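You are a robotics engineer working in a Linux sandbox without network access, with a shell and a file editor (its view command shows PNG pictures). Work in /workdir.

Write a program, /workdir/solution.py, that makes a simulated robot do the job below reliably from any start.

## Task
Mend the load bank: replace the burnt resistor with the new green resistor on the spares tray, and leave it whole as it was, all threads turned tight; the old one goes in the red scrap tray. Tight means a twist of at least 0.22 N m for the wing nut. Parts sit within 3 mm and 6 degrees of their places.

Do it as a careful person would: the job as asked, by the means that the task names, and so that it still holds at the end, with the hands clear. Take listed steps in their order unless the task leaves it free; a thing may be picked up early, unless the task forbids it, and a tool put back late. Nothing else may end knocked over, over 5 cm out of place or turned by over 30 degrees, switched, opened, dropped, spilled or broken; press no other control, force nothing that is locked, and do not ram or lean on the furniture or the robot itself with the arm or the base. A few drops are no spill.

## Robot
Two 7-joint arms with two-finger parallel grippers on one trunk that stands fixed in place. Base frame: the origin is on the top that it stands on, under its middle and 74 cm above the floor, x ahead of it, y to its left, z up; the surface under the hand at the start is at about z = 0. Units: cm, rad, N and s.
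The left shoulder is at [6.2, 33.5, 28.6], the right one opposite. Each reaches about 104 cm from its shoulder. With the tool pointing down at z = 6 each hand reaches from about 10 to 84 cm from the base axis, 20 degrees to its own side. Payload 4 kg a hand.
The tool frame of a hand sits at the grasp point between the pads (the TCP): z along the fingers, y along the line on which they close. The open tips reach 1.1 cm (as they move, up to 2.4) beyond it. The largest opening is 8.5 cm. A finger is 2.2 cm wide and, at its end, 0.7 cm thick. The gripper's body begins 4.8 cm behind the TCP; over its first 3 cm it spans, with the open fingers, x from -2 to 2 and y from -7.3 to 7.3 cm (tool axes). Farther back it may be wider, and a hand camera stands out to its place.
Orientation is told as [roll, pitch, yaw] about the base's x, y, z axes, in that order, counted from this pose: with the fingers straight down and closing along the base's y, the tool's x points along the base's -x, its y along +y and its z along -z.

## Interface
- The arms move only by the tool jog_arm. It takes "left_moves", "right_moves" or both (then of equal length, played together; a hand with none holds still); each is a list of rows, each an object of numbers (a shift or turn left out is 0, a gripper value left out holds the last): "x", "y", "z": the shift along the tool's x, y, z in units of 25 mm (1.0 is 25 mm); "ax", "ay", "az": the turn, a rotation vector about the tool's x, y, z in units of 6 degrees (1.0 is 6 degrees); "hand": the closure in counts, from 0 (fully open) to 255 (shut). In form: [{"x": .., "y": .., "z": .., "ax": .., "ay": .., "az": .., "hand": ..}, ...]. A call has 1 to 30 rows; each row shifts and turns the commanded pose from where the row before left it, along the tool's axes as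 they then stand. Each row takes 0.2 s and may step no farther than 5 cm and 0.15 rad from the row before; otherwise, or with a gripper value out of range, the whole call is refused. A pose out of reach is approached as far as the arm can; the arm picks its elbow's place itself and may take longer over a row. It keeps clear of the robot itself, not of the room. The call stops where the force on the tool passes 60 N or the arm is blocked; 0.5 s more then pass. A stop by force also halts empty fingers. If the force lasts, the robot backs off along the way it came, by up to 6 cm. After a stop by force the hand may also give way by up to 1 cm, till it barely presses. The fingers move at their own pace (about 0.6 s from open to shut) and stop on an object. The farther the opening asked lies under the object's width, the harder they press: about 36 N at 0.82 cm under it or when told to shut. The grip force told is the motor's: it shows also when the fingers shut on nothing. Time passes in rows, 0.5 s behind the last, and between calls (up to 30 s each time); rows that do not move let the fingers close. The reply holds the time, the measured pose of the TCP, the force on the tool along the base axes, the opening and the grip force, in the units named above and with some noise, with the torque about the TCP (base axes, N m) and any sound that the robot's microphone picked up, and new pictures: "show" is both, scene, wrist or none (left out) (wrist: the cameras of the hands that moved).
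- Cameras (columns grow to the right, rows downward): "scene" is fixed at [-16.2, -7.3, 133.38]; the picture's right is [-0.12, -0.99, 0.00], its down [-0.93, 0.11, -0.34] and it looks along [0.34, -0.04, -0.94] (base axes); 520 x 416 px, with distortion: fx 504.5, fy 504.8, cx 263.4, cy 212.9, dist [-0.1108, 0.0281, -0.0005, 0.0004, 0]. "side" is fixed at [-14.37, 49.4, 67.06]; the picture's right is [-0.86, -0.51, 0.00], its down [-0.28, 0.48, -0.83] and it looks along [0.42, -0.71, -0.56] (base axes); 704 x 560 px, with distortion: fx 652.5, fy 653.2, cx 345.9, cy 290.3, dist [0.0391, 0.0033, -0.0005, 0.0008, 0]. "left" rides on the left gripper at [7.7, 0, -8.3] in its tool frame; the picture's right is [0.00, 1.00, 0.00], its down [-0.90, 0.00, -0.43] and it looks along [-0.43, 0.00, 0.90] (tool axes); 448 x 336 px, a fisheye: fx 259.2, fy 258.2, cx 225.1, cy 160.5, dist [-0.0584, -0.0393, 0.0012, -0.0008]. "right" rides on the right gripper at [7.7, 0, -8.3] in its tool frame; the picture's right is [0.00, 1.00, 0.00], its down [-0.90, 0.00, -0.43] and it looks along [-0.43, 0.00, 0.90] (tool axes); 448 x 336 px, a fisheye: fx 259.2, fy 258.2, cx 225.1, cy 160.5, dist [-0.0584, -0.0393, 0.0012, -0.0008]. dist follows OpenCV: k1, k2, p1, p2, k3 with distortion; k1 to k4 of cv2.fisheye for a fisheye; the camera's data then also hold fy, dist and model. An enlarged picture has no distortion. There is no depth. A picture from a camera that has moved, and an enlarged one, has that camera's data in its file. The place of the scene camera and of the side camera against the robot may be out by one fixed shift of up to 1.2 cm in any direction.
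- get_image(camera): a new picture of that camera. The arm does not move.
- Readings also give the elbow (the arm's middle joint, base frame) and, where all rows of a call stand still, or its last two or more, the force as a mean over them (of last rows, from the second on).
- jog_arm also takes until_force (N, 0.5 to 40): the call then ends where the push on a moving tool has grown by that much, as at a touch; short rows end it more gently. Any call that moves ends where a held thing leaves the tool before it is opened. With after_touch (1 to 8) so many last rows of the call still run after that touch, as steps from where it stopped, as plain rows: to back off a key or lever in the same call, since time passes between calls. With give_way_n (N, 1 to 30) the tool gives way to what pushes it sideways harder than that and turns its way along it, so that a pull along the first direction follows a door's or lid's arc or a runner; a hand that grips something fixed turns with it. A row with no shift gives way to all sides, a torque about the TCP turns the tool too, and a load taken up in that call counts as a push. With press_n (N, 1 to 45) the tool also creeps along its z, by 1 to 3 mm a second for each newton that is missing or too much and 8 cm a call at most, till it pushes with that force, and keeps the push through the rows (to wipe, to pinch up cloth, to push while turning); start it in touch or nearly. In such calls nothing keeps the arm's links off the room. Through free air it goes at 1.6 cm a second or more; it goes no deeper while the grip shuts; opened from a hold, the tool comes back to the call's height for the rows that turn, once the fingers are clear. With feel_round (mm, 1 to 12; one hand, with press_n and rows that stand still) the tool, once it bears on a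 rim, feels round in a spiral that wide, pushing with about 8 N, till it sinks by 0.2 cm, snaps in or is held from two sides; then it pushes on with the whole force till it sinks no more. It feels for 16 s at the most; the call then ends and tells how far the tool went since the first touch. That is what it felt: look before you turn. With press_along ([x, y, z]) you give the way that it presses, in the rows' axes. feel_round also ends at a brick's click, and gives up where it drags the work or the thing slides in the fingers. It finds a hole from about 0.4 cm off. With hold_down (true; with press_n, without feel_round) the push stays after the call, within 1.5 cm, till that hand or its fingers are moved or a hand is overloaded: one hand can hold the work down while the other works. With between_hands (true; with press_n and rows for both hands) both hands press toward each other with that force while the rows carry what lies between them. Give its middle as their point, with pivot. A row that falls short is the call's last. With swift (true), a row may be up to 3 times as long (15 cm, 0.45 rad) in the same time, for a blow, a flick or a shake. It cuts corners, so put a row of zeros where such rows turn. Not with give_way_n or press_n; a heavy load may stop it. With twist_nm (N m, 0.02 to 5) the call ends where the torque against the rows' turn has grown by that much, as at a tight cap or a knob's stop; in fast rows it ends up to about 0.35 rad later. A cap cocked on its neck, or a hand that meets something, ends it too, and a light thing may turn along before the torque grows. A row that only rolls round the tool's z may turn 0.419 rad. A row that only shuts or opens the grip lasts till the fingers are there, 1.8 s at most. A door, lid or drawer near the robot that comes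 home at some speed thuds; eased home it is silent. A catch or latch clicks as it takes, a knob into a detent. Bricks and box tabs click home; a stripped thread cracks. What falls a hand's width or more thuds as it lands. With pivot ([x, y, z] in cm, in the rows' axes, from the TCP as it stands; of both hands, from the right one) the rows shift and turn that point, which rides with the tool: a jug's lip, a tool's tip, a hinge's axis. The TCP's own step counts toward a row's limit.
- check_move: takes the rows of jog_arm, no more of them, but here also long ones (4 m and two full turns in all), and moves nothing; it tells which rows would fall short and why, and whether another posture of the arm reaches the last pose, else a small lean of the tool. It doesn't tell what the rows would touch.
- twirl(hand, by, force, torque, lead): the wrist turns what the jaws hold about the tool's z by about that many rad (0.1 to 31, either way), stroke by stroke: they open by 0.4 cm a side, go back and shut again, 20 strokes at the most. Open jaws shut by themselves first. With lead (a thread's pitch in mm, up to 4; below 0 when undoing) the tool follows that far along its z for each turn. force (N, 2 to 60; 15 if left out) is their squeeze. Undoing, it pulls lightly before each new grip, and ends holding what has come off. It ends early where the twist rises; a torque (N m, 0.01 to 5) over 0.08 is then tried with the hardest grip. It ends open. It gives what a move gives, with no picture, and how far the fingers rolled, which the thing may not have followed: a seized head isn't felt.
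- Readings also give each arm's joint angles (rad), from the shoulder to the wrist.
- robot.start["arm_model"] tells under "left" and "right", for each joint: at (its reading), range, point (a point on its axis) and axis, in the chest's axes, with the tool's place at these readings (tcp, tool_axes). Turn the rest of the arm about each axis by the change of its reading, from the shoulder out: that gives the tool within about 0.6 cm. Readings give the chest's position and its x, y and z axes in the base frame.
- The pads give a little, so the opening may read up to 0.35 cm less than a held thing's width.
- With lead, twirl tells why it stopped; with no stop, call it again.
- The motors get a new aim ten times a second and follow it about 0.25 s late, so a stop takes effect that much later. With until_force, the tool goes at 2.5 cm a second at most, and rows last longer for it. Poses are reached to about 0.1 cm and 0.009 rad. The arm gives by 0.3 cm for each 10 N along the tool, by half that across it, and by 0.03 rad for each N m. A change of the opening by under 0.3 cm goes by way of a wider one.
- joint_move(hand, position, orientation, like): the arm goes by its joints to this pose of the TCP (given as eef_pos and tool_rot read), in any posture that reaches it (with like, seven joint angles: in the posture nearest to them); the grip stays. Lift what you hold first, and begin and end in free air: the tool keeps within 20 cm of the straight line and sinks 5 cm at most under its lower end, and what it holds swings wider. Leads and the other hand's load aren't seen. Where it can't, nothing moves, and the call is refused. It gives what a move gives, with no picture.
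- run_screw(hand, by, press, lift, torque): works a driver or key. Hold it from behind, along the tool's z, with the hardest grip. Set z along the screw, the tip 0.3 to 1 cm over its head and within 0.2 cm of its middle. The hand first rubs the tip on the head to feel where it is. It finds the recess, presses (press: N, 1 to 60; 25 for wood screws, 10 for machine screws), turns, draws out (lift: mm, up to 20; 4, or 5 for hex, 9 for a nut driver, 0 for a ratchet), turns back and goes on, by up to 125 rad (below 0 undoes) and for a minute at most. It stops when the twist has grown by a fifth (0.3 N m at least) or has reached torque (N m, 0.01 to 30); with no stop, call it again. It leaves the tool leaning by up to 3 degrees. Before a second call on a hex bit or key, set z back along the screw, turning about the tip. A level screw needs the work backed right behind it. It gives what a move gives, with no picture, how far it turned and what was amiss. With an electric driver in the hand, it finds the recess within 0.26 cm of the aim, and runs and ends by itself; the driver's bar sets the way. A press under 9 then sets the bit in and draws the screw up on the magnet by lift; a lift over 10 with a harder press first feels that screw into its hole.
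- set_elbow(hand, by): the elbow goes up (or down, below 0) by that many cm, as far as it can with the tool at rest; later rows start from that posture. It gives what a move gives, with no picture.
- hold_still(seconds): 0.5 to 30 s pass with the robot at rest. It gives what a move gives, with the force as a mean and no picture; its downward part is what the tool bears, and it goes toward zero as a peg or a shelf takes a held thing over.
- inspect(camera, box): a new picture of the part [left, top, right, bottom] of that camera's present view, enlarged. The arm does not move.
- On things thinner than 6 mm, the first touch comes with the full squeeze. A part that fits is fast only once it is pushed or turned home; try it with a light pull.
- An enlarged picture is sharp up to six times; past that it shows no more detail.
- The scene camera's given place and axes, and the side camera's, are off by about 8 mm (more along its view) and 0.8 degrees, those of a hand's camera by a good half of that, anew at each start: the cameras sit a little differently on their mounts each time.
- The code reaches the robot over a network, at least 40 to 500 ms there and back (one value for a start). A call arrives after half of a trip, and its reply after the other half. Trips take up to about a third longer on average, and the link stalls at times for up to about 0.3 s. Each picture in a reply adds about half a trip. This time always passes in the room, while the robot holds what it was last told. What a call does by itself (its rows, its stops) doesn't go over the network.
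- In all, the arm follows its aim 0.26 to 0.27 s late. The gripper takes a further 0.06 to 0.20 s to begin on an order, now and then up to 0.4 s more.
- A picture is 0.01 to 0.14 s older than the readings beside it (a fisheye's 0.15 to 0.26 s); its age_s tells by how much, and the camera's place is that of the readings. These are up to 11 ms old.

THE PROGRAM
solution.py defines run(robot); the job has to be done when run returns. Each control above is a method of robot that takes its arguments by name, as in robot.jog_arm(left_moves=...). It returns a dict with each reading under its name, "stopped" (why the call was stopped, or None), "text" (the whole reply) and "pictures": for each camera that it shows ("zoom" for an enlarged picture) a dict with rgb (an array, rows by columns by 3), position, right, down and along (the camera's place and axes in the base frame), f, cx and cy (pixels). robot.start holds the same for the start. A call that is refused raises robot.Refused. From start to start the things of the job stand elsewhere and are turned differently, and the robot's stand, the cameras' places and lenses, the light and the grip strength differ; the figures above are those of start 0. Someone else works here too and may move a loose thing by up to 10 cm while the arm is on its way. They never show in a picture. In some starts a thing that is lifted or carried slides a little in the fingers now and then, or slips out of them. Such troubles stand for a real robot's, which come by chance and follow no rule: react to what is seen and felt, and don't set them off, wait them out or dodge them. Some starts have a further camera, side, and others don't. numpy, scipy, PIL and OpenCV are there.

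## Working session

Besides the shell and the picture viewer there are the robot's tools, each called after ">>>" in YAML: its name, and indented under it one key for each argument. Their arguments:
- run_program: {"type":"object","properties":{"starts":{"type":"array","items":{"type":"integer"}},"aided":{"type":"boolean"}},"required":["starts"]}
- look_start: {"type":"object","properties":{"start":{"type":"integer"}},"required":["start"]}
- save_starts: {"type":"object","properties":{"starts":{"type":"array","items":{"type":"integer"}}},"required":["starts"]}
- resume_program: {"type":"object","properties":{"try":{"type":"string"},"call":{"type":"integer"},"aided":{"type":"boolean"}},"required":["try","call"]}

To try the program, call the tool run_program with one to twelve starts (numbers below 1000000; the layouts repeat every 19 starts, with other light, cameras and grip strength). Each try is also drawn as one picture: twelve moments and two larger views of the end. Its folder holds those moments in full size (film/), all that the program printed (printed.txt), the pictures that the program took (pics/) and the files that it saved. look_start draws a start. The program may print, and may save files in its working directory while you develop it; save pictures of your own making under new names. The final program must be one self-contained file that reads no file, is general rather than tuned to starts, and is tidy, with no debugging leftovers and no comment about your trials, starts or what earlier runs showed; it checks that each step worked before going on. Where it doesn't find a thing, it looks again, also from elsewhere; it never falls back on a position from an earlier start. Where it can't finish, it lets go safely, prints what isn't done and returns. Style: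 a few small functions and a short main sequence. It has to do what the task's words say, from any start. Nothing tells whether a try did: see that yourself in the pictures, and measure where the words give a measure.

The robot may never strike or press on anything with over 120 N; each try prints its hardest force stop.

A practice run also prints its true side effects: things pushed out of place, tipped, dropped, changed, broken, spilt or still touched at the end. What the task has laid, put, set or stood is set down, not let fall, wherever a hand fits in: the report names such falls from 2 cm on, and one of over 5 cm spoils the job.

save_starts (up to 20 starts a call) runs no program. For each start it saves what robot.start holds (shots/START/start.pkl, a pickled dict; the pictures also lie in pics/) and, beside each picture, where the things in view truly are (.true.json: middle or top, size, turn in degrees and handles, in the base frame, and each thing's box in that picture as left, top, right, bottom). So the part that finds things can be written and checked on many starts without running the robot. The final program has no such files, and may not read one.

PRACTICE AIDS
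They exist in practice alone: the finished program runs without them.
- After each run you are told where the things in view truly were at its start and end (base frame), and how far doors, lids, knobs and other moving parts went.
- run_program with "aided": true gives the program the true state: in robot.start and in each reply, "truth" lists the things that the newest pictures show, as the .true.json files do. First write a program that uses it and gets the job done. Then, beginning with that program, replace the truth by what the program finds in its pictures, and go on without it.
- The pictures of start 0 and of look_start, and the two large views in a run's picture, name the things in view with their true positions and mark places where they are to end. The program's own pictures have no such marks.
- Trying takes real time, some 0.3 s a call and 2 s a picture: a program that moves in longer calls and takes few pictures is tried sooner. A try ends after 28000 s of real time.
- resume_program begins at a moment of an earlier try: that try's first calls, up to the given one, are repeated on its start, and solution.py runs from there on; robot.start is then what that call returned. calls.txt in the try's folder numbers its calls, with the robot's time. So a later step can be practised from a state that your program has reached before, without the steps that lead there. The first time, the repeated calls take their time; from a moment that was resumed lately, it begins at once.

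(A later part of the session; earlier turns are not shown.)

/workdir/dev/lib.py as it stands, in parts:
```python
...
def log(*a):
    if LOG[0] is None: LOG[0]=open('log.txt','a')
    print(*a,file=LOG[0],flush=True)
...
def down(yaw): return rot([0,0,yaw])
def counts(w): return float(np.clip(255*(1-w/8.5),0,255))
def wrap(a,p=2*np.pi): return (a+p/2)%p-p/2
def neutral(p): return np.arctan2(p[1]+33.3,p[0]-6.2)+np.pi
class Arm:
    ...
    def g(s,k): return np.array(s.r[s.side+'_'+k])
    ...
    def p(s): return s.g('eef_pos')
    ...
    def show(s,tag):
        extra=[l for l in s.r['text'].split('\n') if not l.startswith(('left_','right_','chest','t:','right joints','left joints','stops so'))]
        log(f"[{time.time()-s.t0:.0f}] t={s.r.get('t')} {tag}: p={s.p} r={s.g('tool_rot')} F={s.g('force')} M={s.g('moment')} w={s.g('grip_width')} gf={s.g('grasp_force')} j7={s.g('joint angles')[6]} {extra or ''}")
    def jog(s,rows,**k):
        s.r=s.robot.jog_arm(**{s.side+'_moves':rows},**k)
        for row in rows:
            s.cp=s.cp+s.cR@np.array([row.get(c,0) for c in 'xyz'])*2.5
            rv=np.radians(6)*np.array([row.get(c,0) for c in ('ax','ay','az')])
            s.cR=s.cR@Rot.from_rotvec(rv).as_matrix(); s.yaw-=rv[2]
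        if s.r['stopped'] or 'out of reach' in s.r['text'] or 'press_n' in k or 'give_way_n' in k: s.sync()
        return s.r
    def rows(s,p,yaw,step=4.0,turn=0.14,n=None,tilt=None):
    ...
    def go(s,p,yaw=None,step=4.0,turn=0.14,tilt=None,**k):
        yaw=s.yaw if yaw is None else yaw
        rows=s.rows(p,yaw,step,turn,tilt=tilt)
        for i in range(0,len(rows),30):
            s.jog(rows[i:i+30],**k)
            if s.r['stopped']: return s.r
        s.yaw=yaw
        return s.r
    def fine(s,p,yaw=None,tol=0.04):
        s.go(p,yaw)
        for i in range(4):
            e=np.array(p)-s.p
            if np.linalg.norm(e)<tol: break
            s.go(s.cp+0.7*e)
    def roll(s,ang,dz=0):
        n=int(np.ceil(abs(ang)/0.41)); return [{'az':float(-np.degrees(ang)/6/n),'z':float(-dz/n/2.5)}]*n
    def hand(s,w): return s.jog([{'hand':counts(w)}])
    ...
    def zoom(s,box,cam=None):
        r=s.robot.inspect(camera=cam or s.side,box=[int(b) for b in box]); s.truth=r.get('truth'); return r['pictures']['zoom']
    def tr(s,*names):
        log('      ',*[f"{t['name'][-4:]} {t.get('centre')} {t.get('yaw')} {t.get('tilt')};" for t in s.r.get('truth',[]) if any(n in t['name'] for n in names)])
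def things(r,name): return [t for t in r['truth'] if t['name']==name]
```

```bash
cd /workdir; cat >> dev/lib.py <<'E'

def proj(cam,P):
    P=np.asarray(P,float)-cam['position']
    x,y,z=P@cam['right'],P@cam['down'],P@cam['along']
    if cam.get('model')=='fisheye':
        r=np.hypot(x,y); th=np.arctan2(r,z); k=cam['dist']
        s=th*(1+k[0]*th**2+k[1]*th**4+k[2]*th**6+k[3]*th**8)/np.maximum(r,1e-9); x,y=x*s,y*s
    else:
        x,y=x/z,y/z
        if 'dist' in cam:
            k=cam['dist']; r2=x*x+y*y; s=1+k[0]*r2+k[1]*r2*r2; x,y=x*s,y*s
    return np.stack([cam['f']*x+cam['cx'],cam.get('fy',cam['f'])*y+cam['cy']],-1)
def snap(a,tag,c=None,r=3):
    if c is None: pic=a.pic()
    else:
        cam=dict(a.robot.start['pictures']['right']) if 'right' in a.robot.start.get('pictures',{}) else dict(f=259.2,cx=225,cy=160,model='fisheye',dist=[-0.058,-0.039,0,0])
        R=a.R; cam.update(position=a.p+R@[7.7,0,-8.3],right=R@[0,1,0],down=R@[-.902,0,-.431],along=R@[-.431,0,.902])
        u=proj(cam,c); h=max(38,cam['f']*r/np.linalg.norm(np.array(c)-cam['position']))
        pic=a.zoom([max(0,u[0]-h),max(0,u[1]-h),min(448,u[0]+h),min(336,u[1]+h)])
    a.n+=1
    pickle.dump(dict(pic=pic,truth=a.truth,p=a.p,R=a.R,w=a.g('grip_width')),open(f"{a.r['t']:06.1f}_{a.n:03d}_{tag}.pkl",'wb'))
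    return pic
E
cat > solution.py <<'E'
import sys; sys.path.insert(0,'/workdir/dev')
from lib import *
def near(a,name,p):
    return min([t for t in a.r['truth'] if t['name']==name],key=lambda t:np.linalg.norm(np.array(t['centre'])-p))
def V(xy,z): return np.array([xy[0],xy[1],z],float)
def pick_yaw(p,y,per=np.pi,off=0): N=neutral(p)+off; return N+wrap(y-N,per)
def travel(a,p,yaw,z=None):
    z=max(z or 23,p[2])
    if a.cp[2]<z: a.go(V(a.cp,z))
    a.go(V(p,z),yaw)
    if p[2]<z: a.go(p)
def setdown(a,xy,yaw,z,w,tag,zt=None):
    travel(a,V(xy,z+0.7),yaw,zt); snap(a,'held_'+tag,a.p+[0,0,-1],7 if tag=='bar' else 3.2)
    a.go(V(xy,z-0.6),step=0.2,until_force=2); a.show('set '+tag)
    a.hand(w); a.go(a.cp+[0,0,4 if tag!='burnt' else 8])
def unscrew(a,c,ny,k):
    N=neutral(c); yaw=pick_yaw(c,ny,off=-0.8)
    a.hand(4.6); travel(a,V(c,23),yaw); snap(a,'nut_on',V(c,16.4),3)
    z=18.1; a.fine(V(c,z),yaw); tot=0
    for i in range(20):
        ang=N+np.pi/2-a.yaw; tot+=ang/2/np.pi
        a.jog([{'hand':counts(0.8)}]+a.roll(ang,ang/2/np.pi*0.1)); a.show(f'turn {tot:.2f}'); a.tr('nut')
        if tot>4.8:
            p0=a.cp.copy(); a.go(p0+[0,0,1.0],step=0.25,until_force=3); a.show('  pull')
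            if not a.r['stopped']: break
            a.go(p0)
        e=V(c,z+0.1*tot)-a.p
        a.jog([{'hand':counts(4.6)}]+a.rows(a.cp+e*[.5,.5,1],a.yaw,n=1)+a.roll(-np.pi))
    a.go(V(c,23)); snap(a,'held_nut',a.p+[0,0,-2],2.5); snap(a,'rod',V(c,16),2.5)
def screw(a,c):
    N=neutral(c); tot=0
    a.go(V(c,21)); snap(a,'nut_over',V(c,17.5),3)
    a.fine(V(c,19.7)); a.go(V(c,18.0),step=0.15,until_force=3); a.show('nut down'); a.tr('nut')
    z=a.p[2]
    for i in range(20):
        ang=N-np.pi/2-a.yaw
        if near(a,'wing nut',V(c,16.5))['centre'][2]>16.55:
            a.jog([{'hand':counts(0.8)}]+a.roll(ang,ang/2/np.pi*0.1),twist_nm=0.15); tot-=ang/2/np.pi; a.show(f'screw {tot:.2f}'); a.tr('nut')
        else:
            a.hand(0.4)
            for j in range(9):
                y0=a.yaw
                a.jog([{'az':0.8}]*4+[{}]*2,twist_nm=0.1); tot+=(y0-a.yaw)/2/np.pi; a.show(f'slow {tot:.2f}'); 
                if a.r['stopped']: break
            if a.r['stopped']:
                for j in range(25):
                    a.jog([{'az':0.5}]+[{}]*3); a.show('tight'); a.tr('nut','base')
                    if abs(a.g('moment')[2])>0.4: break
                a.hand(4.6); a.go(V(c,23)); snap(a,'nut_tight',V(c,16.4),3); return
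        nz=near(a,'wing nut',V(c,16.5))['centre'][2]
        e=V(c,nz+1.7)-a.p
        a.jog([{'hand':counts(4.6)}]+a.rows(a.cp+e*[.5,.5,1],a.yaw,n=1)+a.roll(np.pi))
def run(robot):
    a=Arm(robot); L=Arm(robot,'left'); L.yaw=0
    B=things(robot.start,'load bank base')[0]; b=np.array(B['centre']); by=np.radians(B['yaw'])
    if b[1]>-40: L.go([30,45,35]); L.show('park')
    u=np.array([np.cos(by),np.sin(by),0]); rods=[b-4.2*u,b+4.2*u]; N=neutral(b)
    tray=np.array(things(robot.start,'red scrap tray inside')[0]['top'])
    a.go(V(b,36),N); snap(a,'over')
    for dy,z,back in [(0,30,4),(-1.6,27,0),(1.6,27,0)]:
        a.go(V(b,z)+back*down(N+dy)[:,0]*-1,N+dy); snap(a,'full'); snap(a,'bank',V(b,9),12)
    a.pic('scene'); a.r['truth']=a.truth+[t for t in robot.start['truth']]
    new=[t for t in a.r['truth'] if t['name']=='green resistor' and t['centre'][2]<6][0]
    la=np.radians(new['yaw']-90); nc=np.array(new['centre'])-0.7*np.array([np.cos(la),np.sin(la),0])
    spots={0:[(32,2),(33,-26),(17,-3),(14,-20)],12:[(42,-52),(40,-62),(60,-47),(46,-72)],6:[(36,-3),(37,-12),(36,-22),(15,-2)],13:[(36,14),(37,4),(36,-8),(12,14)]}
    key={(27.6,-13.7):0,(53.7,-59.7):12,(23.9,-12.3):6,(24.4,4.8):13}[tuple(B['centre'][:2])]; sp=spots[key]
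    for k in range(2):
        unscrew(a,rods[k],by,k)
        setdown(a,sp[k],neutral(sp[k]),2.6,3.5,'nut'); snap(a,'nut_table',V(sp[k],0.9),3); a.tr('nut')
    # bar
    y=pick_yaw(b,by); a.hand(4.2); travel(a,V(b,25),y); snap(a,'bar_on',V(b,15),8)
    a.fine(V(b,17.05),y); a.hand(1.2); a.show('bar grip'); a.go(V(b,19.5),step=0.5); a.go(V(b,25)); snap(a,'held_bar',a.p+[0,0,-1.5],7); a.tr('bar','base')
    yb=pick_yaw(sp[2],np.pi/2 if key!=0 else 0.9); setdown(a,sp[2],yb,2.55,4.2,'bar'); a.go(a.cp+[0,0,4]); snap(a,'bar_table',V(sp[2],1),8); a.tr('bar')
    # bush
    c=rods[1]; y=pick_yaw(c,by); a.hand(6.2); travel(a,V(c,24),y); snap(a,'bush_on',V(c,14.5),3.5); snap(a,'bank2',V(b,9),12)
    a.fine(V(c,15.5),y); a.hand(3.5); a.show('bush grip'); a.go(V(c,20.5),step=0.7); a.go(V(c,24)); snap(a,'held_bush',a.p+[0,0,-1.5],3.5); a.tr('bush')
    setdown(a,sp[3],neutral(sp[3]),2.8,6.2,'bush',24); a.go(a.cp+[0,0,2]); snap(a,'bush_table',V(sp[3],1.8),3.5); a.tr('bush')
    # burnt
    y=pick_yaw(c,by+np.pi/4); travel(a,V(c,23),y); snap(a,'burnt_on',V(c,13.4),4); a.hand(5.6)
    a.fine(V(c,13.2),y); a.hand(3.0); a.show('burnt grip'); a.go(V(c,30),step=1.5); snap(a,'held_burnt',a.p+[0,0,-3],6); a.tr('burnt')
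    travel(a,V(tray,30),neutral(tray),30); snap(a,'full_tray')
    setdown(a,tray,neutral(tray),11.3,6,'burnt',30); snap(a,'burnt_tray',V(tray,9),7); a.tr('burnt')
    travel(a,V(c,24),pick_yaw(c,by),24); snap(a,'bank3',V(b,9),12); snap(a,'seat',V(c,3),4); snap(a,'rod',V(c,16),2.5)
    # new
    best=None
    for phi in np.radians([0,180,30,-30,150,210]):
        y0=pick_yaw(nc,la+np.pi-phi,2*np.pi); y1=pick_yaw(c,by-np.pi/2+np.pi-phi,2*np.pi)
        s=max(abs(y0-neutral(nc)),abs(y1-neutral(c)))+0.3*abs(np.sin(phi))
        if best is None or s<best[0]: best=(s,y0,y1,phi)
    _,y0,y1,phi=best; log(best)
    travel(a,V(nc,24),y0,24); snap(a,'full_new'); a.go(V(nc,19)); snap(a,'new_table',V(nc,9),6); a.hand(5.8); a.tr('green res')
    t=near(a,'green resistor',nc); la=np.radians(t['yaw']-90); nc=np.array(t['centre'])-0.7*np.array([np.cos(la),np.sin(la),0]); y0=y0+wrap(la+np.pi-phi-y0)
    a.fine(V(nc,10.8),y0); a.hand(3.0); a.show('new grip'); a.go(V(nc,30)); snap(a,'held_new',a.p+[0,0,-3],6); a.tr('green res')
    travel(a,V(c,30),y1,30); snap(a,'held_new',a.p+[0,0,-3],6); a.go(V(c,15),step=2); a.fine(V(c,14.5)); snap(a,'new_low',a.p+[0,0,-4],8)
    a.go(V(c,12.6),step=0.2,until_force=3); a.show('new down'); a.tr('green res'); a.hand(5.6); a.go(V(c,22)); snap(a,'new_on',V(c,12),5); a.tr('green res')
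    # bush back
    travel(a,V(sp[3],9),neutral(sp[3])); t=near(a,'ceramic bush',V(sp[3],1)); a.hand(6.2); a.fine(V(t['centre'],2.8)); a.hand(3.5); a.show('bush grip')
    travel(a,V(c,21),pick_yaw(c,by),24); snap(a,'bush_over',V(c,18),3.5); a.tr('bush'); a.fine(V(c,20)); a.go(V(c,15),step=0.3,until_force=3); a.show('bush down'); a.hand(6.2); a.go(V(c,24)); snap(a,'bush_back',V(c,14.5),3.5); a.tr('bush')
    # bar back
    travel(a,V(sp[2],10),yb); t=near(a,'clamp bar',V(sp[2],1)); a.hand(4.2); a.fine(V(t['centre'],2.55),yb+wrap(np.radians(t['yaw'])-yb,np.pi)); a.hand(1.2); a.show('bar grip')
    travel(a,V(b,21),pick_yaw(b,by)); snap(a,'bar_over',V(b,18),8); a.tr('bar','base'); a.fine(V(b,19.8)); a.go(V(b,16.5),step=0.2,until_force=3); a.show('bar down'); a.hand(4.2); a.go(V(b,25)); snap(a,'bar_back',V(b,15),8); a.tr('bar')
    for k in range(2):
        y=neutral(sp[k]); travel(a,V(sp[k],8),y); snap(a,'nut_table',V(sp[k],0.9),3); t=near(a,'wing nut',V(sp[k],1)); a.hand(3.5)
        a.fine(V(t['centre'],2.6),y+wrap(np.radians(t['yaw'])-y,np.pi)); a.hand(0.8); a.show('nut grip')
        travel(a,V(rods[k],23),neutral(rods[k])+np.pi/2); snap(a,'held_nut',a.p+[0,0,-2],2.5); a.tr('nut')
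        screw(a,rods[k])
    a.go(V(b,30),N); snap(a,'bank_end',V(b,9),12)
E
```

```text
(no output)
```

>>> run_program:
  starts: [0,12,6,13]
  aided: true

```text
start 0: the program ran to its end; ended at 722 s after 354 calls; force stops 16, the hardest at 94 N; side effects: none; picture: runs/006_start0/film.png
truly, at the start (base frame, cm): load bank base middle [27.6, -13.7, 8.4], turned -99.0 degrees; ceramic bush middle [28.3, -9.5, 2.2], turned -99.0 degrees; green resistor middle [27.6, -9.4, 7.9], turned -99.0 degrees; ceramic bush middle [28.3, -9.5, 13.6], turned -99.0 degrees; ceramic bush middle [27.0, -17.8, 2.2], turned -99.0 degrees; green resistor middle [12.4, -42.9, 5.5], turned -81.0 degrees; ceramic bush middle [27.0, -17.8, 13.6], turned -99.0 degrees; clamp bar middle [27.6, -13.7, 15.0], turned -99.0 degrees; wing nut middle [28.3, -9.5, 16.4], turned -99.0 degrees; wing nut middle [27.0, -17.8, 16.4], turned -99.0 degrees; burnt resistor middle [26.3, -17.7, 7.9], turned -99.0 degrees; red scrap tray inside top [21.7, 17.3, 0.5], turned -80.0 degrees; load bank leaflet middle [48.3, -10.9, 13.3], turned -91.0 degrees; green patch lead middle [52.7, 16.6, 0.8]; green banana plug middle [42.2, 14.6, 1.2], turned -90.0 degrees; green banana plug middle [42.2, 18.6, 1.2], turned -90.0 degrees
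truly, at the end (base frame, cm): load bank base middle [26.9, -18.2, 8.4], turned -104.0 degrees; ceramic bush middle [28.0, -14.1, 2.2], turned -101.0 degrees; green resistor middle [27.4, -14.0, 7.9], turned -102.0 degrees; ceramic bush middle [28.0, -14.1, 13.6], turned -102.0 degrees; ceramic bush middle [25.9, -22.3, 2.2], turned -104.0 degrees; green resistor middle [12.4, -42.9, 5.5], turned -81.0 degrees; ceramic bush middle [25.9, -22.3, 13.6], turned -103.0 degrees; clamp bar middle [27.0, -18.1, 15.0], turned -104.0 degrees; wing nut middle [27.9, -14.1, 16.8], turned 169.0 degrees; wing nut middle [25.9, -22.2, 16.7], turned 152.0 degrees; burnt resistor middle [25.3, -22.1, 7.9], turned -104.0 degrees; red scrap tray inside top [21.7, 17.4, 0.5], turned -80.0 degrees; load bank leaflet middle [48.3, -10.9, 13.3], turned -91.0 degrees; grey t-shirt middle [35.9, 51.0, 2.9]; spares tray middle [19.4, -35.4, 1.1], turned -88.0 degrees; red banana plug middle [42.2, 33.8, 1.2], turned -90.0 degrees

start 12: the program crashed; ended at 581 s after 285 calls; force stops 7, the hardest at 87 N; side effects: bank bar is still touched; bank low0 does not stay where it was left; bank resistor0 does not stay where it was left; picture: runs/006_start12/film.png
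truly, at the start (base frame, cm): load bank base middle [53.7, -59.7, 8.4], turned 4.0 degrees; ceramic bush middle [49.5, -60.0, 2.2], turned 4.0 degrees; green resistor middle [49.5, -60.7, 7.9], turned 4.0 degrees; ceramic bush middle [49.5, -60.0, 13.6], turned 4.0 degrees; ceramic bush middle [57.9, -59.4, 2.2], turned 4.0 degrees; green resistor middle [64.4, -74.8, 5.5], turned 25.0 degrees; ceramic bush middle [57.9, -59.4, 13.6], turned 4.0 degrees; clamp bar middle [53.7, -59.7, 15.0], turned 4.0 degrees; wing nut middle [49.5, -60.0, 16.4], turned 4.0 degrees; wing nut middle [57.9, -59.4, 16.4], turned 4.0 degrees; burnt resistor middle [57.9, -60.1, 7.9], turned 4.0 degrees; red scrap tray inside top [45.0, -36.7, 0.5], turned -24.0 degrees; red banana plug middle [48.4, -9.9, 1.2], turned -45.0 degrees; red banana plug middle [51.2, -12.7, 1.2], turned -45.0 degrees; grey t-shirt middle [31.7, -2.2, 2.9]; black banana plug middle [53.7, -15.3, 1.2], turned -45.0 degrees
truly, at the end (base frame, cm): load bank base middle [43.8, -58.3, 19.3], turned -97.0 degrees; ceramic bush middle [45.1, -54.3, 13.1], turned 180.0 degrees; green resistor middle [44.4, -53.5, 18.7], turned -175.0 degrees; ceramic bush middle [43.8, -54.0, 24.4], turned -177.0 degrees; ceramic bush middle [43.9, -62.7, 13.2], turned -71.0 degrees; green resistor middle [67.9, -43.3, 2.7], turned 67.0 degrees; ceramic bush middle [42.7, -62.3, 24.5], turned -1.0 degrees; clamp bar middle [43.1, -58.0, 26.2], turned -97.0 degrees; wing nut middle [43.5, -53.9, 27.5], turned 94.0 degrees; wing nut middle [42.4, -62.2, 27.8], turned -131.0 degrees; burnt resistor middle [42.9, -63.2, 18.8], turned -31.0 degrees; red scrap tray inside top [45.0, -36.7, 0.5], turned -24.0 degrees; red scrap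 tray middle [45.0, -36.7, 1.8], turned -24.0 degrees; red banana plug middle [48.4, -9.9, 1.2], turned -45.0 degrees; red banana plug middle [51.2, -12.7, 1.2], turned -45.0 degrees; grey t-shirt middle [31.7, -2.2, 2.9]
Traceback (most recent call last):
  File "solution.py", line 106, in run
    screw(a,rods[k])
    ~~~~~^^^^^^^^^^^
  File "solution.py", line 52, in screw
    a.jog([{'hand':counts(4.6)}]+a.rows(a.cp+e*[.5,.5,1],a.yaw,n=1)+a.roll(np.pi))
    ~~~~~^^^^^^^^^^^^^^^^^^^^^^^^^^^^^^^^^^^^^^^^^^^^^^^^^^^^^^^^^^^^^^^^^^^^^^^^^
  File "/workdir/dev/lib.py", line 30, in jog
    s.r=s.robot.jog_arm(**{s.side+'_moves':rows},**k)
        ~~~~~~~~~~~~~~~^^^^^^^^^^^^^^^^^^^^^^^^^^^^^^
Refused: row 2 steps farther than a row can; nothing moved

start 6: the program ran to its end; ended at 800 s after 361 calls; force stops 8, the hardest at 85 N; side effects: rig right was pushed out of place; picture: runs/006_start6/film.png
truly, at the start (base frame, cm): load bank base middle [23.9, -12.3, 8.4], turned -68.0 degrees; ceramic bush middle [22.4, -8.4, 2.2], turned -68.0 degrees; green resistor middle [21.7, -8.7, 7.9], turned -68.0 degrees; ceramic bush middle [22.4, -8.4, 13.6], turned -68.0 degrees; ceramic bush middle [25.5, -16.2, 2.2], turned -68.0 degrees; green resistor middle [36.1, -39.4, 5.5], turned 75.0 degrees; ceramic bush middle [25.5, -16.2, 13.6], turned -68.0 degrees; clamp bar middle [23.9, -12.3, 15.0], turned -68.0 degrees; wing nut middle [22.4, -8.4, 16.4], turned -68.0 degrees; wing nut middle [25.5, -16.2, 16.4], turned -68.0 degrees; burnt resistor middle [24.8, -16.5, 7.9], turned -68.0 degrees; red scrap tray inside top [18.5, 14.9, 0.5], turned -91.0 degrees; load bank leaflet middle [53.0, -11.0, 13.3], turned -90.0 degrees; yellow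 banana plug middle [47.2, -36.6, 1.2], turned -90.0 degrees; yellow banana plug middle [47.2, -40.6, 1.2], turned -90.0 degrees; blue banana plug middle [47.2, -44.2, 1.2], turned -90.0 degrees
truly, at the end (base frame, cm): load bank base middle [43.2, -35.5, 8.4], turned -132.0 degrees; ceramic bush middle [46.0, -32.4, 2.2], turned 138.0 degrees; green resistor middle [46.6, -32.3, 7.9], turned 108.0 degrees; ceramic bush middle [46.0, -32.4, 13.6], turned 108.0 degrees; ceramic bush middle [40.4, -38.7, 2.2], turned -129.0 degrees; green resistor middle [24.8, -16.4, 5.5], turned -69.0 degrees; ceramic bush middle [40.4, -38.7, 13.6], turned -125.0 degrees; clamp bar middle [43.2, -35.6, 15.0], turned -132.0 degrees; wing nut middle [46.0, -32.4, 16.8], turned -161.0 degrees; wing nut middle [40.4, -38.6, 16.4], turned 79.0 degrees; burnt resistor middle [39.8, -38.4, 7.9], turned -125.0 degrees; red scrap tray inside top [18.5, 14.9, 0.5], turned -91.0 degrees; grey t-shirt middle [40.9, 51.0, 2.9]; spares tray middle [22.4, -35.0, 1.1], turned -101.0 degrees; red scrap tray middle [18.5, 14.9, 1.8], turned -91.0 degrees; red banana plug middle [47.2, 33.8, 1.2], turned -90.0 degrees

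start 13: the program ran to its end; ended at 827 s after 392 calls; force stops 11, the hardest at 89 N; side effects: none; picture: runs/006_start13/film.png
truly, at the start (base frame, cm): load bank base middle [24.4, 4.8, 8.4], turned -144.0 degrees; ceramic bush middle [27.8, 7.3, 2.2], turned -144.0 degrees; green resistor middle [27.4, 7.9, 7.9], turned -144.0 degrees; ceramic bush middle [27.8, 7.3, 13.6], turned -144.0 degrees; ceramic bush middle [21.0, 2.4, 2.2], turned -144.0 degrees; green resistor middle [20.4, -12.4, 5.5], turned 107.0 degrees; ceramic bush middle [21.0, 2.4, 13.6], turned -144.0 degrees; clamp bar middle [24.4, 4.8, 15.0], turned -144.0 degrees; wing nut middle [27.8, 7.3, 16.4], turned -144.0 degrees; wing nut middle [21.0, 2.4, 16.4], turned -144.0 degrees; burnt resistor middle [20.6, 2.9, 7.9], turned -144.0 degrees; red scrap tray inside top [23.5, 27.3, 0.5], turned -111.0 degrees; load bank leaflet middle [53.0, -1.0, 13.3], turned -90.0 degrees; black banana plug middle [47.2, 36.2, 1.2], turned -90.0 degrees; black banana plug middle [47.2, 32.2, 1.2], turned -90.0 degrees; red banana plug middle [47.2, 39.8, 1.2], turned -90.0 degrees
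truly, at the end (base frame, cm): load bank base middle [33.5, -4.7, 8.4], turned -17.0 degrees; ceramic bush middle [29.5, -3.5, 2.2], turned -13.0 degrees; green resistor middle [29.4, -4.3, 7.9], turned -10.0 degrees; ceramic bush middle [29.5, -3.6, 13.6], turned -13.0 degrees; ceramic bush middle [37.5, -6.0, 2.2], turned -15.0 degrees; green resistor middle [13.7, 2.3, 1.6], turned -81.0 degrees; ceramic bush middle [37.6, -6.0, 13.6], turned -14.0 degrees; clamp bar middle [33.6, -4.7, 15.0], turned -17.0 degrees; wing nut middle [29.5, -3.5, 17.0], turned -8.0 degrees; wing nut middle [37.6, -6.0, 16.4], turned -24.0 degrees; burnt resistor middle [37.3, -6.8, 7.9], turned -13.0 degrees; red scrap tray inside top [23.5, 27.3, 0.5], turned -111.0 degrees; load bank leaflet middle [54.6, -1.2, 13.3], turned -91.0 degrees; red scrap tray middle [23.5, 27.3, 1.8], turned -111.0 degrees; grey t-shirt middle [40.9, 61.0, 2.9]; red banana plug middle [47.2, 43.8, 1.2], turned -90.0 degrees
```

```bash
cd /workdir; for s in 0 6; do echo == $s; grep -n -v '^   ' runs/006_start$s/log.txt | sed -n '10,26p' | cut -c1-250; done; sed -n 22,34p runs/006_start0/log.txt | grep '^   ' | cut -c1-200
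```

```text
== 0
18:[202] t=90.5 turn 4.16: p=[28.21 -9.43 18.68] r=[ 0.011  0.009 -0.744] F=[-1.2 11.4 -0.1] M=[ 0.26  0.04 -0.04] w=1.32 gf=17.9 j7=1.398 
20:[226] t=98.7 turn 4.66: p=[28.2  -9.41 18.58] r=[ 0.012  0.007 -0.745] F=[-3.  12.7  2.7] M=[0.31 0.01 0.01] w=1.33 gf=19.4 j7=1.398 
22:[244] t=105.6 turn 5.16: p=[28.74 -9.99 18.45] r=[ 0.002  0.007 -2.658] F=[ 1.6 -1.3 -0.8] M=[-0.02 -0.03  0.  ] w=0.8 gf=0.0 j7=-0.052 ['stopped in row 6 (right hand): the held thing left the tool; the commanded pose is now the measured one']
24:[248] t=107.0   pull: p=[28.65 -9.88 19.52] r=[-0.002 -0.002 -2.657] F=[0.6 0.3 0.3] M=[ 0.04 -0.01 -0.02] w=0.86 gf=0.0 j7=-0.07 
25:[259] t=112.8 set nut: p=[31.83  1.99  2.44] r=[-0.002 -0.002 -2.199] F=[ 0.7 -0.4  0.3] M=[ 0.02 -0.01 -0.01] w=0.86 gf=0.0 j7=0.501 ["stopped in row 6 (right hand): the force on the tool changed by as much as was asked; the commanded pose now li
27:[302] t=131.1 turn 0.63: p=[ 26.83 -17.55  18.18] r=[ 0.003  0.01  -0.93 ] F=[-5.9  7.   0.5] M=[ 0.04  0.23 -0.02] w=1.3 gf=18.6 j7=1.114 
29:[328] t=140.1 turn 1.13: p=[ 26.75 -17.84  18.25] r=[-0.005  0.009 -0.934] F=[-6.9  2.8  1.9] M=[ 0.02  0.29 -0.05] w=1.35 gf=20.0 j7=0.916 
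31:[355] t=148.3 turn 1.63: p=[ 27.01 -18.32  18.2 ] r=[-0.005 -0.009 -0.939] F=[-2.1 -7.7  0.2] M=[-0.1  -0.05 -0.01] w=1.3 gf=18.1 j7=0.798 
33:[385] t=156.6 turn 2.13: p=[ 27.31 -18.26  18.36] r=[-0.003 -0.016 -0.935] F=[  3.6 -13.8   3. ] M=[-0.23 -0.13 -0.02] w=1.33 gf=19.8 j7=0.707 
35:[417] t=164.8 turn 2.63: p=[ 27.2  -18.15  18.59] r=[-0.007 -0.016 -0.937] F=[  7.6 -13.8   7. ] M=[-0.26  0.   -0.03] w=3.62 gf=35.8 j7=0.665 
37:[446] t=172.5 turn 3.13: p=[ 26.47 -17.53  18.16] r=[ 0.003 -0.011 -2.505] F=[-3.5  1.6  0.2] M=[-0.01  0.08 -0.03] w=0.85 gf=0.2 j7=-0.365 ['stopped in row 6 (right hand): the held thing left the tool; the commanded pose is now the measured one']
39:[486] t=182.7 turn 3.88: p=[ 27.42 -17.55  19.22] r=[ 0.026 -0.019 -0.951] F=[3.2 0.8 2.4] M=[ 0.01 -0.09 -0.03] w=0.84 gf=1.6 j7=0.651 ['stopped in row 13 (right hand): the held thing left the tool; the commanded pose is now the measured one']
41:[518] t=190.2 turn 4.38: p=[ 27.34 -18.46  18.6 ] r=[-0.012 -0.019 -0.939] F=[  7.5 -13.9   5.7] M=[-0.2  -0.14 -0.01] w=3.62 gf=35.6 j7=0.661 
43:[547] t=198.2 turn 4.88: p=[ 27.2  -18.09  18.61] r=[-0.009 -0.012 -0.93 ] F=[  7.2 -12.4   3.5] M=[-0.11 -0.18 -0.03] w=3.61 gf=35.9 j7=0.63 
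45:[552] t=199.3   pull: p=[ 27.2  -18.3   18.45] r=[-0.009 -0.017 -0.93 ] F=[ 1.1 -4.1 -4.5] M=[-0.01 -0.13 -0.01] w=3.61 gf=35.0 j7=0.63 ["stopped in row 2 (right hand): the force on the tool changed by as much as was asked; the commanded pose now 
46:[578] t=207.4 turn 5.38: p=[ 26.75 -17.27  18.5 ] r=[ 0.002 -0.007 -3.03 ] F=[-0.7  0.4 -0.2] M=[0.03 0.01 0.  ] w=0.74 gf=0.0 j7=-0.763 ['stopped in row 5 (right hand): the held thing left the tool; the commanded pose is now the measured one']
48:[582] t=208.8   pull: p=[ 26.7  -17.33  19.49] r=[ 0.002  0.004 -3.028] F=[ 0.3 -1.3  0.1] M=[ 0.02 -0.01  0.  ] w=0.74 gf=0.1 j7=-0.712 
== 6
18:[229] t=102.2 turn 4.60: p=[22.26 -8.05 18.74] r=[ 0.011  0.017 -0.572] F=[-10.   10.6   5.7] M=[ 0.14  0.12 -0.03] w=3.6 gf=32.2 j7=0.674 
20:[248] t=109.2 turn 5.10: p=[22.71 -8.72 18.43] r=[-0.005  0.007 -2.757] F=[ 0.1  0.8 -0.5] M=[ 0.03 -0.01 -0.01] w=0.73 gf=0.0 j7=-0.726 ['stopped in row 5 (right hand): the held thing left the tool; the commanded pose is now the measured one']
22:[252] t=110.8   pull: p=[22.67 -8.77 19.44] r=[-0.005 -0.002 -2.752] F=[-0.2  0.9 -0.6] M=[0.02 0.   0.01] w=0.73 gf=0.1 j7=-0.698 
23:[265] t=118.6 set nut: p=[35.93 -3.01  2.42] r=[ 0.002  0.    -2.349] F=[ 0.  -0.6  0.7] M=[ 0.02 -0.03 -0.01] w=0.73 gf=0.1 j7=-0.45 ["stopped in row 7 (right hand): the force on the tool changed by as much as was asked; the commanded pose now li
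25:[304] t=138.0 turn 0.55: p=[ 25.23 -16.08  18.36] r=[-0.005  0.01  -0.843] F=[-7.2  0.8  2.6] M=[-0.01  0.2  -0.1 ] w=1.35 gf=17.3 j7=0.539 
27:[330] t=146.4 turn 1.05: p=[ 25.8  -16.78  18.02] r=[ 0.002 -0.012 -0.85 ] F=[ 5.9 -9.3 -0.2] M=[-0.2  -0.12 -0.05] w=1.3 gf=17.3 j7=0.553 
29:[358] t=154.4 turn 1.55: p=[ 25.81 -16.42  18.49] r=[-0.002 -0.01  -0.846] F=[  9.9 -11.6   6.4] M=[-0.1  -0.12  0.02] w=3.61 gf=31.9 j7=0.55 
31:[379] t=161.1 turn 2.05: p=[ 24.66 -16.14  18.01] r=[ 0.003 -0.019  2.922] F=[-6.5 -1.3 -1.1] M=[-0.02  0.09 -0.05] w=0.89 gf=0.7 j7=-1.082 ['stopped in row 4 (right hand): the held thing left the tool; the commanded pose is now the measured one']
33:[426] t=173.8 turn 2.95: p=[ 24.96 -16.41  18.53] r=[ 0.007 -0.007 -2.796] F=[-6.  -0.3 -0.7] M=[-0.05  0.13 -0.02] w=2.22 gf=0.0 j7=-0.34 ['stopped in row 11 (right hand): the held thing left the tool; the commanded pose is now the measured one']
35:[471] t=183.8 turn 3.77: p=[ 25.56 -16.5   18.61] r=[ 0.007 -0.011 -0.846] F=[ 6.6 -7.8 -1.6] M=[-0.16 -0.15 -0.04] w=1.33 gf=14.9 j7=1.541 
37:[495] t=190.6 turn 4.27: p=[ 24.75 -16.26  18.38] r=[ 0.009 -0.01   2.962] F=[-6.   1.8 -2. ] M=[0.08 0.14 0.  ] w=0.73 gf=0.1 j7=-0.735 ['stopped in row 4 (right hand): the held thing left the tool; the commanded pose is now the measured one']
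39:[543] t=200.5 turn 5.16: p=[ 25.66 -16.47  18.79] r=[ 0.005 -0.014 -0.855] F=[ 7.2 -8.3 -0.4] M=[-0.14 -0.17 -0.02] w=1.3 gf=17.1 j7=1.581 
41:[550] t=201.7   pull: p=[ 25.75 -16.71  18.61] r=[ 0.    -0.019 -0.859] F=[ 4.3 -5.1 -5.2] M=[-0.08 -0.08  0.02] w=1.3 gf=16.9 j7=1.58 ["stopped in row 2 (right hand): the force on the tool changed by as much as was asked; the commanded pose now l
42:[593] t=211.4 turn 5.66: p=[ 24.72 -15.98  18.55] r=[-0.002  0.005 -0.847] F=[-6.2 -0.8  1.1] M=[-0.05  0.13 -0.06] w=0.83 gf=0.1 j7=1.607 
44:[597] t=212.5   pull: p=[ 24.64 -15.87  18.56] r=[-0.007  0.011 -0.848] F=[-5.5  2.4  0.1] M=[ 0.02  0.09 -0.1 ] w=0.83 gf=0.0 j7=1.613 ["stopped in row 2 (right hand): the force on the tool changed by as much as was asked; the commanded pose now 
45:[628] t=220.6 turn 6.16: p=[ 25.59 -16.73  18.25] r=[ 0.009  0.    -2.759] F=[-2.   2.2 -0.1] M=[ 0.05  0.06 -0.01] w=0.75 gf=1.4 j7=0.059 ['stopped in row 6 (right hand): the held thing left the tool; the commanded pose is now the measured one']
47:[634] t=221.8   pull: p=[ 25.71 -16.77  18.39] r=[ 0.01   0.001 -2.759] F=[-0.1 -1.6  0.4] M=[-0.02  0.    0.  ] w=0.75 gf=0.9 j7=0.052 ["stopped in row 2 (right hand): the force on the tool changed by as much as was asked; the commanded pose now 
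        nut [26.8, -9.2, 16.8] -84.0 0;  nut [26.5, -17.6, 16.4] -92.0 0;
        nut [26.8, -9.2, 16.8] -84.0 0;  nut [26.5, -17.6, 16.4] -92.0 0;
        nut [27.0, -9.3, 16.9] -82.0 2;  nut [27.0, -17.7, 16.6] 107.0 2;
        nut [26.4, -9.8, 16.9] -78.0 1;  nut [27.0, -18.2, 16.6] -71.0 1;
        nut [26.1, -10.0, 16.8] -76.0 0;  nut [27.0, -18.3, 16.5] 104.0 0;
        nut [26.2, -9.8, 16.8] -75.0 1;  nut [27.2, -18.1, 16.7] -75.0 1;
```

```bash
cd /workdir; for s in 0 12; do sed -n 2,17p runs/006_start$s/log.txt | cut -c1-150; done; grep -m2 -h "pose now li" runs/006_start0/log.txt | cut -c140-
```

```text
[49] t=29.9 turn 0.16: p=[28.35 -9.56 18.13] r=[ 0.004  0.    -0.751] F=[-0.6  1.4  0. ] M=[-0.03 -0.05  0.01] w=1.27 gf=20.7 j7=1.473 
        nut [28.3, -9.5, 16.4] -65.0 0;  nut [27.0, -17.8, 16.4] -99.0 0;
[67] t=37.2 turn 0.66: p=[28.24 -9.52 18.16] r=[ 0.005  0.002 -0.749] F=[ 0.4  2.6 -1.1] M=[-0.03 -0.03 -0.02] w=1.26 gf=18.7 j7=1.356 
        nut [28.3, -9.5, 16.4] 115.0 0;  nut [27.0, -17.8, 16.4] -99.0 0;
[84] t=44.6 turn 1.16: p=[28.26 -9.5  18.29] r=[ 0.003  0.005 -0.74 ] F=[-0.1  3.8 -3.3] M=[ 0.15 -0.02 -0.06] w=1.28 gf=19.5 j7=1.368 
        nut [28.3, -9.5, 16.5] -65.0 0;  nut [27.0, -17.8, 16.4] -99.0 0;
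[104] t=52.4 turn 1.66: p=[28.2  -9.4  18.27] r=[ 0.     0.003 -0.751] F=[-1.   2.7  0.4] M=[ 0.12  0.03 -0.02] w=1.31 gf=18.7 j7=1.353 
        nut [28.3, -9.5, 16.5] 115.0 0;  nut [27.0, -17.8, 16.4] -99.0 0;
[121] t=59.6 turn 2.16: p=[28.17 -9.4  18.34] r=[ 0.005  0.006 -0.745] F=[-0.9  5.7  0.6] M=[0.11 0.02 0.01] w=1.33 gf=19.3 j7=1.363 
        nut [28.3, -9.5, 16.6] -64.0 0;  nut [27.0, -17.8, 16.4] -99.0 0;
[140] t=67.1 turn 2.66: p=[28.22 -9.37 18.42] r=[ 0.007  0.009 -0.74 ] F=[-2.4  8.3  0.8] M=[ 0.12  0.08 -0.02] w=1.31 gf=17.7 j7=1.381 
        nut [28.4, -9.5, 16.7] 117.0 0;  nut [27.0, -17.8, 16.4] -99.0 0;
[160] t=75.0 turn 3.16: p=[28.37 -9.38 18.53] r=[ 0.009  0.012 -0.747] F=[-1.7  9.  -0.1] M=[ 0.16 -0.01 -0.01] w=1.33 gf=19.4 j7=1.389 
        nut [28.5, -9.5, 16.7] -63.0 0;  nut [27.1, -17.8, 16.4] -100.0 0;
[181] t=82.7 turn 3.66: p=[28.32 -9.4  18.5 ] r=[ 0.009  0.007 -0.745] F=[ 0.3  8.9 -0.5] M=[ 0.22 -0.01 -0.04] w=1.29 gf=19.4 j7=1.386 
        nut [28.4, -9.5, 16.8] 116.0 0;  nut [27.0, -17.7, 16.4] -99.0 0;
        nut [49.5, -60.0, 16.4] 36.0 0;  nut [57.9, -59.4, 16.4] 4.0 0;
[69] t=42.0 turn 0.65: p=[ 49.44 -60.07  18.24] r=[ 0.002 -0.002 -2.121] F=[-5.5  1.6 -1.6] M=[-0.02  0.13 -0.01] w=1.29 gf=21.5 j7=0.885 
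        nut [49.5, -60.0, 16.4] -143.0 0;  nut [57.9, -59.4, 16.4] 4.0 0;
[91] t=50.6 turn 1.15: p=[ 49.46 -60.08  18.23] r=[-0.004 -0.002 -2.126] F=[-5.4  0.6  0.2] M=[0.03 0.12 0.03] w=1.27 gf=21.2 j7=0.887 
        nut [49.5, -60.0, 16.5] 36.0 0;  nut [57.9, -59.4, 16.4] 4.0 0;
[111] t=59.2 turn 1.65: p=[ 49.35 -60.21  18.35] r=[ 0.002 -0.009 -2.128] F=[-6.5 -2.9 -0.3] M=[-0.14  0.13 -0.03] w=1.32 gf=26.6 j7=0.883 
        nut [49.5, -60.0, 16.5] -142.0 0;  nut [57.9, -59.4, 16.4] 4.0 0;
[132] t=67.4 turn 2.15: p=[ 49.29 -60.18  18.34] r=[-0.002 -0.012 -2.131] F=[-9.5 -3.4 -0.2] M=[-0.14  0.19  0.01] w=1.33 gf=23.3 j7=0.88 
        nut [49.5, -59.9, 16.6] 38.0 0;  nut [57.8, -59.3, 16.4] 4.0 0;
[153] t=75.8 turn 2.65: p=[ 49.27 -60.09  18.38] r=[-0.005 -0.018 -2.129] F=[-9.3 -5.   2.1] M=[-0.19  0.18  0.02] w=1.32 gf=26.3 j7=0.876 
        nut [49.4, -59.8, 16.6] -141.0 0;  nut [57.8, -59.3, 16.4] 3.0 0;
[175] t=84.0 turn 3.15: p=[ 49.4  -59.97  18.46] r=[-0.012 -0.014 -2.129] F=[-11.3  -2.5   0.5] M=[-0.18  0.23  0.  ] w=1.31 gf=25.0 j7=0.881 
        nut [49.5, -59.7, 16.8] 38.0 0;  nut [57.9, -59.3, 16.4] 3.0 0;
[200] t=92.8 turn 3.65: p=[ 49.46 -60.07  18.51] r=[-0.011 -0.016 -2.131] F=[-12.5  -2.8   1.2] M=[-0.12  0.28  0.  ] w=1.31 gf=23.8 j7=0.883 
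        nut [49.6, -59.9, 16.9] -143.0 1;  nut [57.9, -59.3, 16.4] 4.0 1;
[225] t=101.5 turn 4.15: p=[ 49.5  -59.64  18.5 ] r=[-0.014 -0.012 -2.128] F=[-12.    3.6   1.9] M=[-0.02  0.26 -0.06] w=1.32 gf=25.4 j7=0.88 
pped in row 6 (right hand): the force on the tool changed by as much as was asked; the commanded pose now lies on the row's line, as far along as the tool got"]
topped in row 2 (right hand): the force on the tool changed by as much as was asked; the commanded pose now lies on the row's line, as far along as the tool got"]
```

```bash
cd /workdir; python3 - <<'E'
s=open('solution.py').read()
s=s.replace("""        e=V(c,z+0.1*tot)-a.p
        a.jog([{'hand':counts(4.6)}]+a.rows(a.cp+e*[.5,.5,1],a.yaw,n=1)+a.roll(-np.pi))""","""        a.jog([{'hand':counts(4.6)}]+a.roll(-np.pi)); fix=a.rows(a.cp+0.6*(V(c,z+0.1*tot)-a.p),a.yaw,n=1); a.show('  open')""")
s=s.replace("a.fine(V(c,z),yaw); tot=0","a.fine(V(c,z),yaw); tot=0; fix=[]")
s=s.replace("""        a.jog([{'hand':counts(0.8)}]+a.roll(ang,ang/2/np.pi*0.1)); a.show(f'turn {tot:.2f}'); a.tr('nut')""","""        a.jog(fix+[{'hand':counts(0.8)}]+a.roll(ang,ang/2/np.pi*0.1)); a.show(f'turn {tot:.2f}'); a.tr('nut'); assert not a.r['stopped']""")
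s=s.replace("a.go(p0+[0,0,1.0],step=0.25,until_force=3)","a.go(p0+[0,0,1.0],step=0.25,until_force=4)")
s=s.replace("    z=a.p[2]\n","    z=a.p[2]; fix=[]; assert z<19.2\n")
s=s.replace("a.jog([{'hand':counts(0.8)}]+a.roll(ang,ang/2/np.pi*0.1),twist_nm=0.15)","a.jog(fix+[{'hand':counts(0.8)}]+a.roll(ang,ang/2/np.pi*0.1),twist_nm=0.15)")
s=s.replace("            a.hand(0.4)\n","            a.jog(fix+[{'hand':counts(0.4)}])\n")
s=s.replace("""        e=V(c,nz+1.7)-a.p
        a.jog([{'hand':counts(4.6)}]+a.rows(a.cp+e*[.5,.5,1],a.yaw,n=1)+a.roll(np.pi))""","""        a.jog([{'hand':counts(4.6)}]+a.roll(np.pi)); fix=a.rows(a.cp+0.6*(V(c,nz+1.7)-a.p),a.yaw,n=1)""")
open('solution.py','w').write(s)
s=open('dev/lib.py').read()
s=s.replace("""        if s.r['stopped'] or 'out""","""        if np.linalg.norm(s.g('force'))>25 or (s.r['stopped'] and not any(w in s.r['stopped'] for w in ('as was asked','torque','twist'))): s.show('ABORT'); raise RuntimeError('abort')
        if s.r['stopped'] or 'out""")
s=s.replace("""{extra or ''}")""","""{[e[-70:] if 'as was' not in e else 'TOUCH' for e in extra] or ''}")""")
open('dev/lib.py','w').write(s)
E
```

```text
(no output)
```

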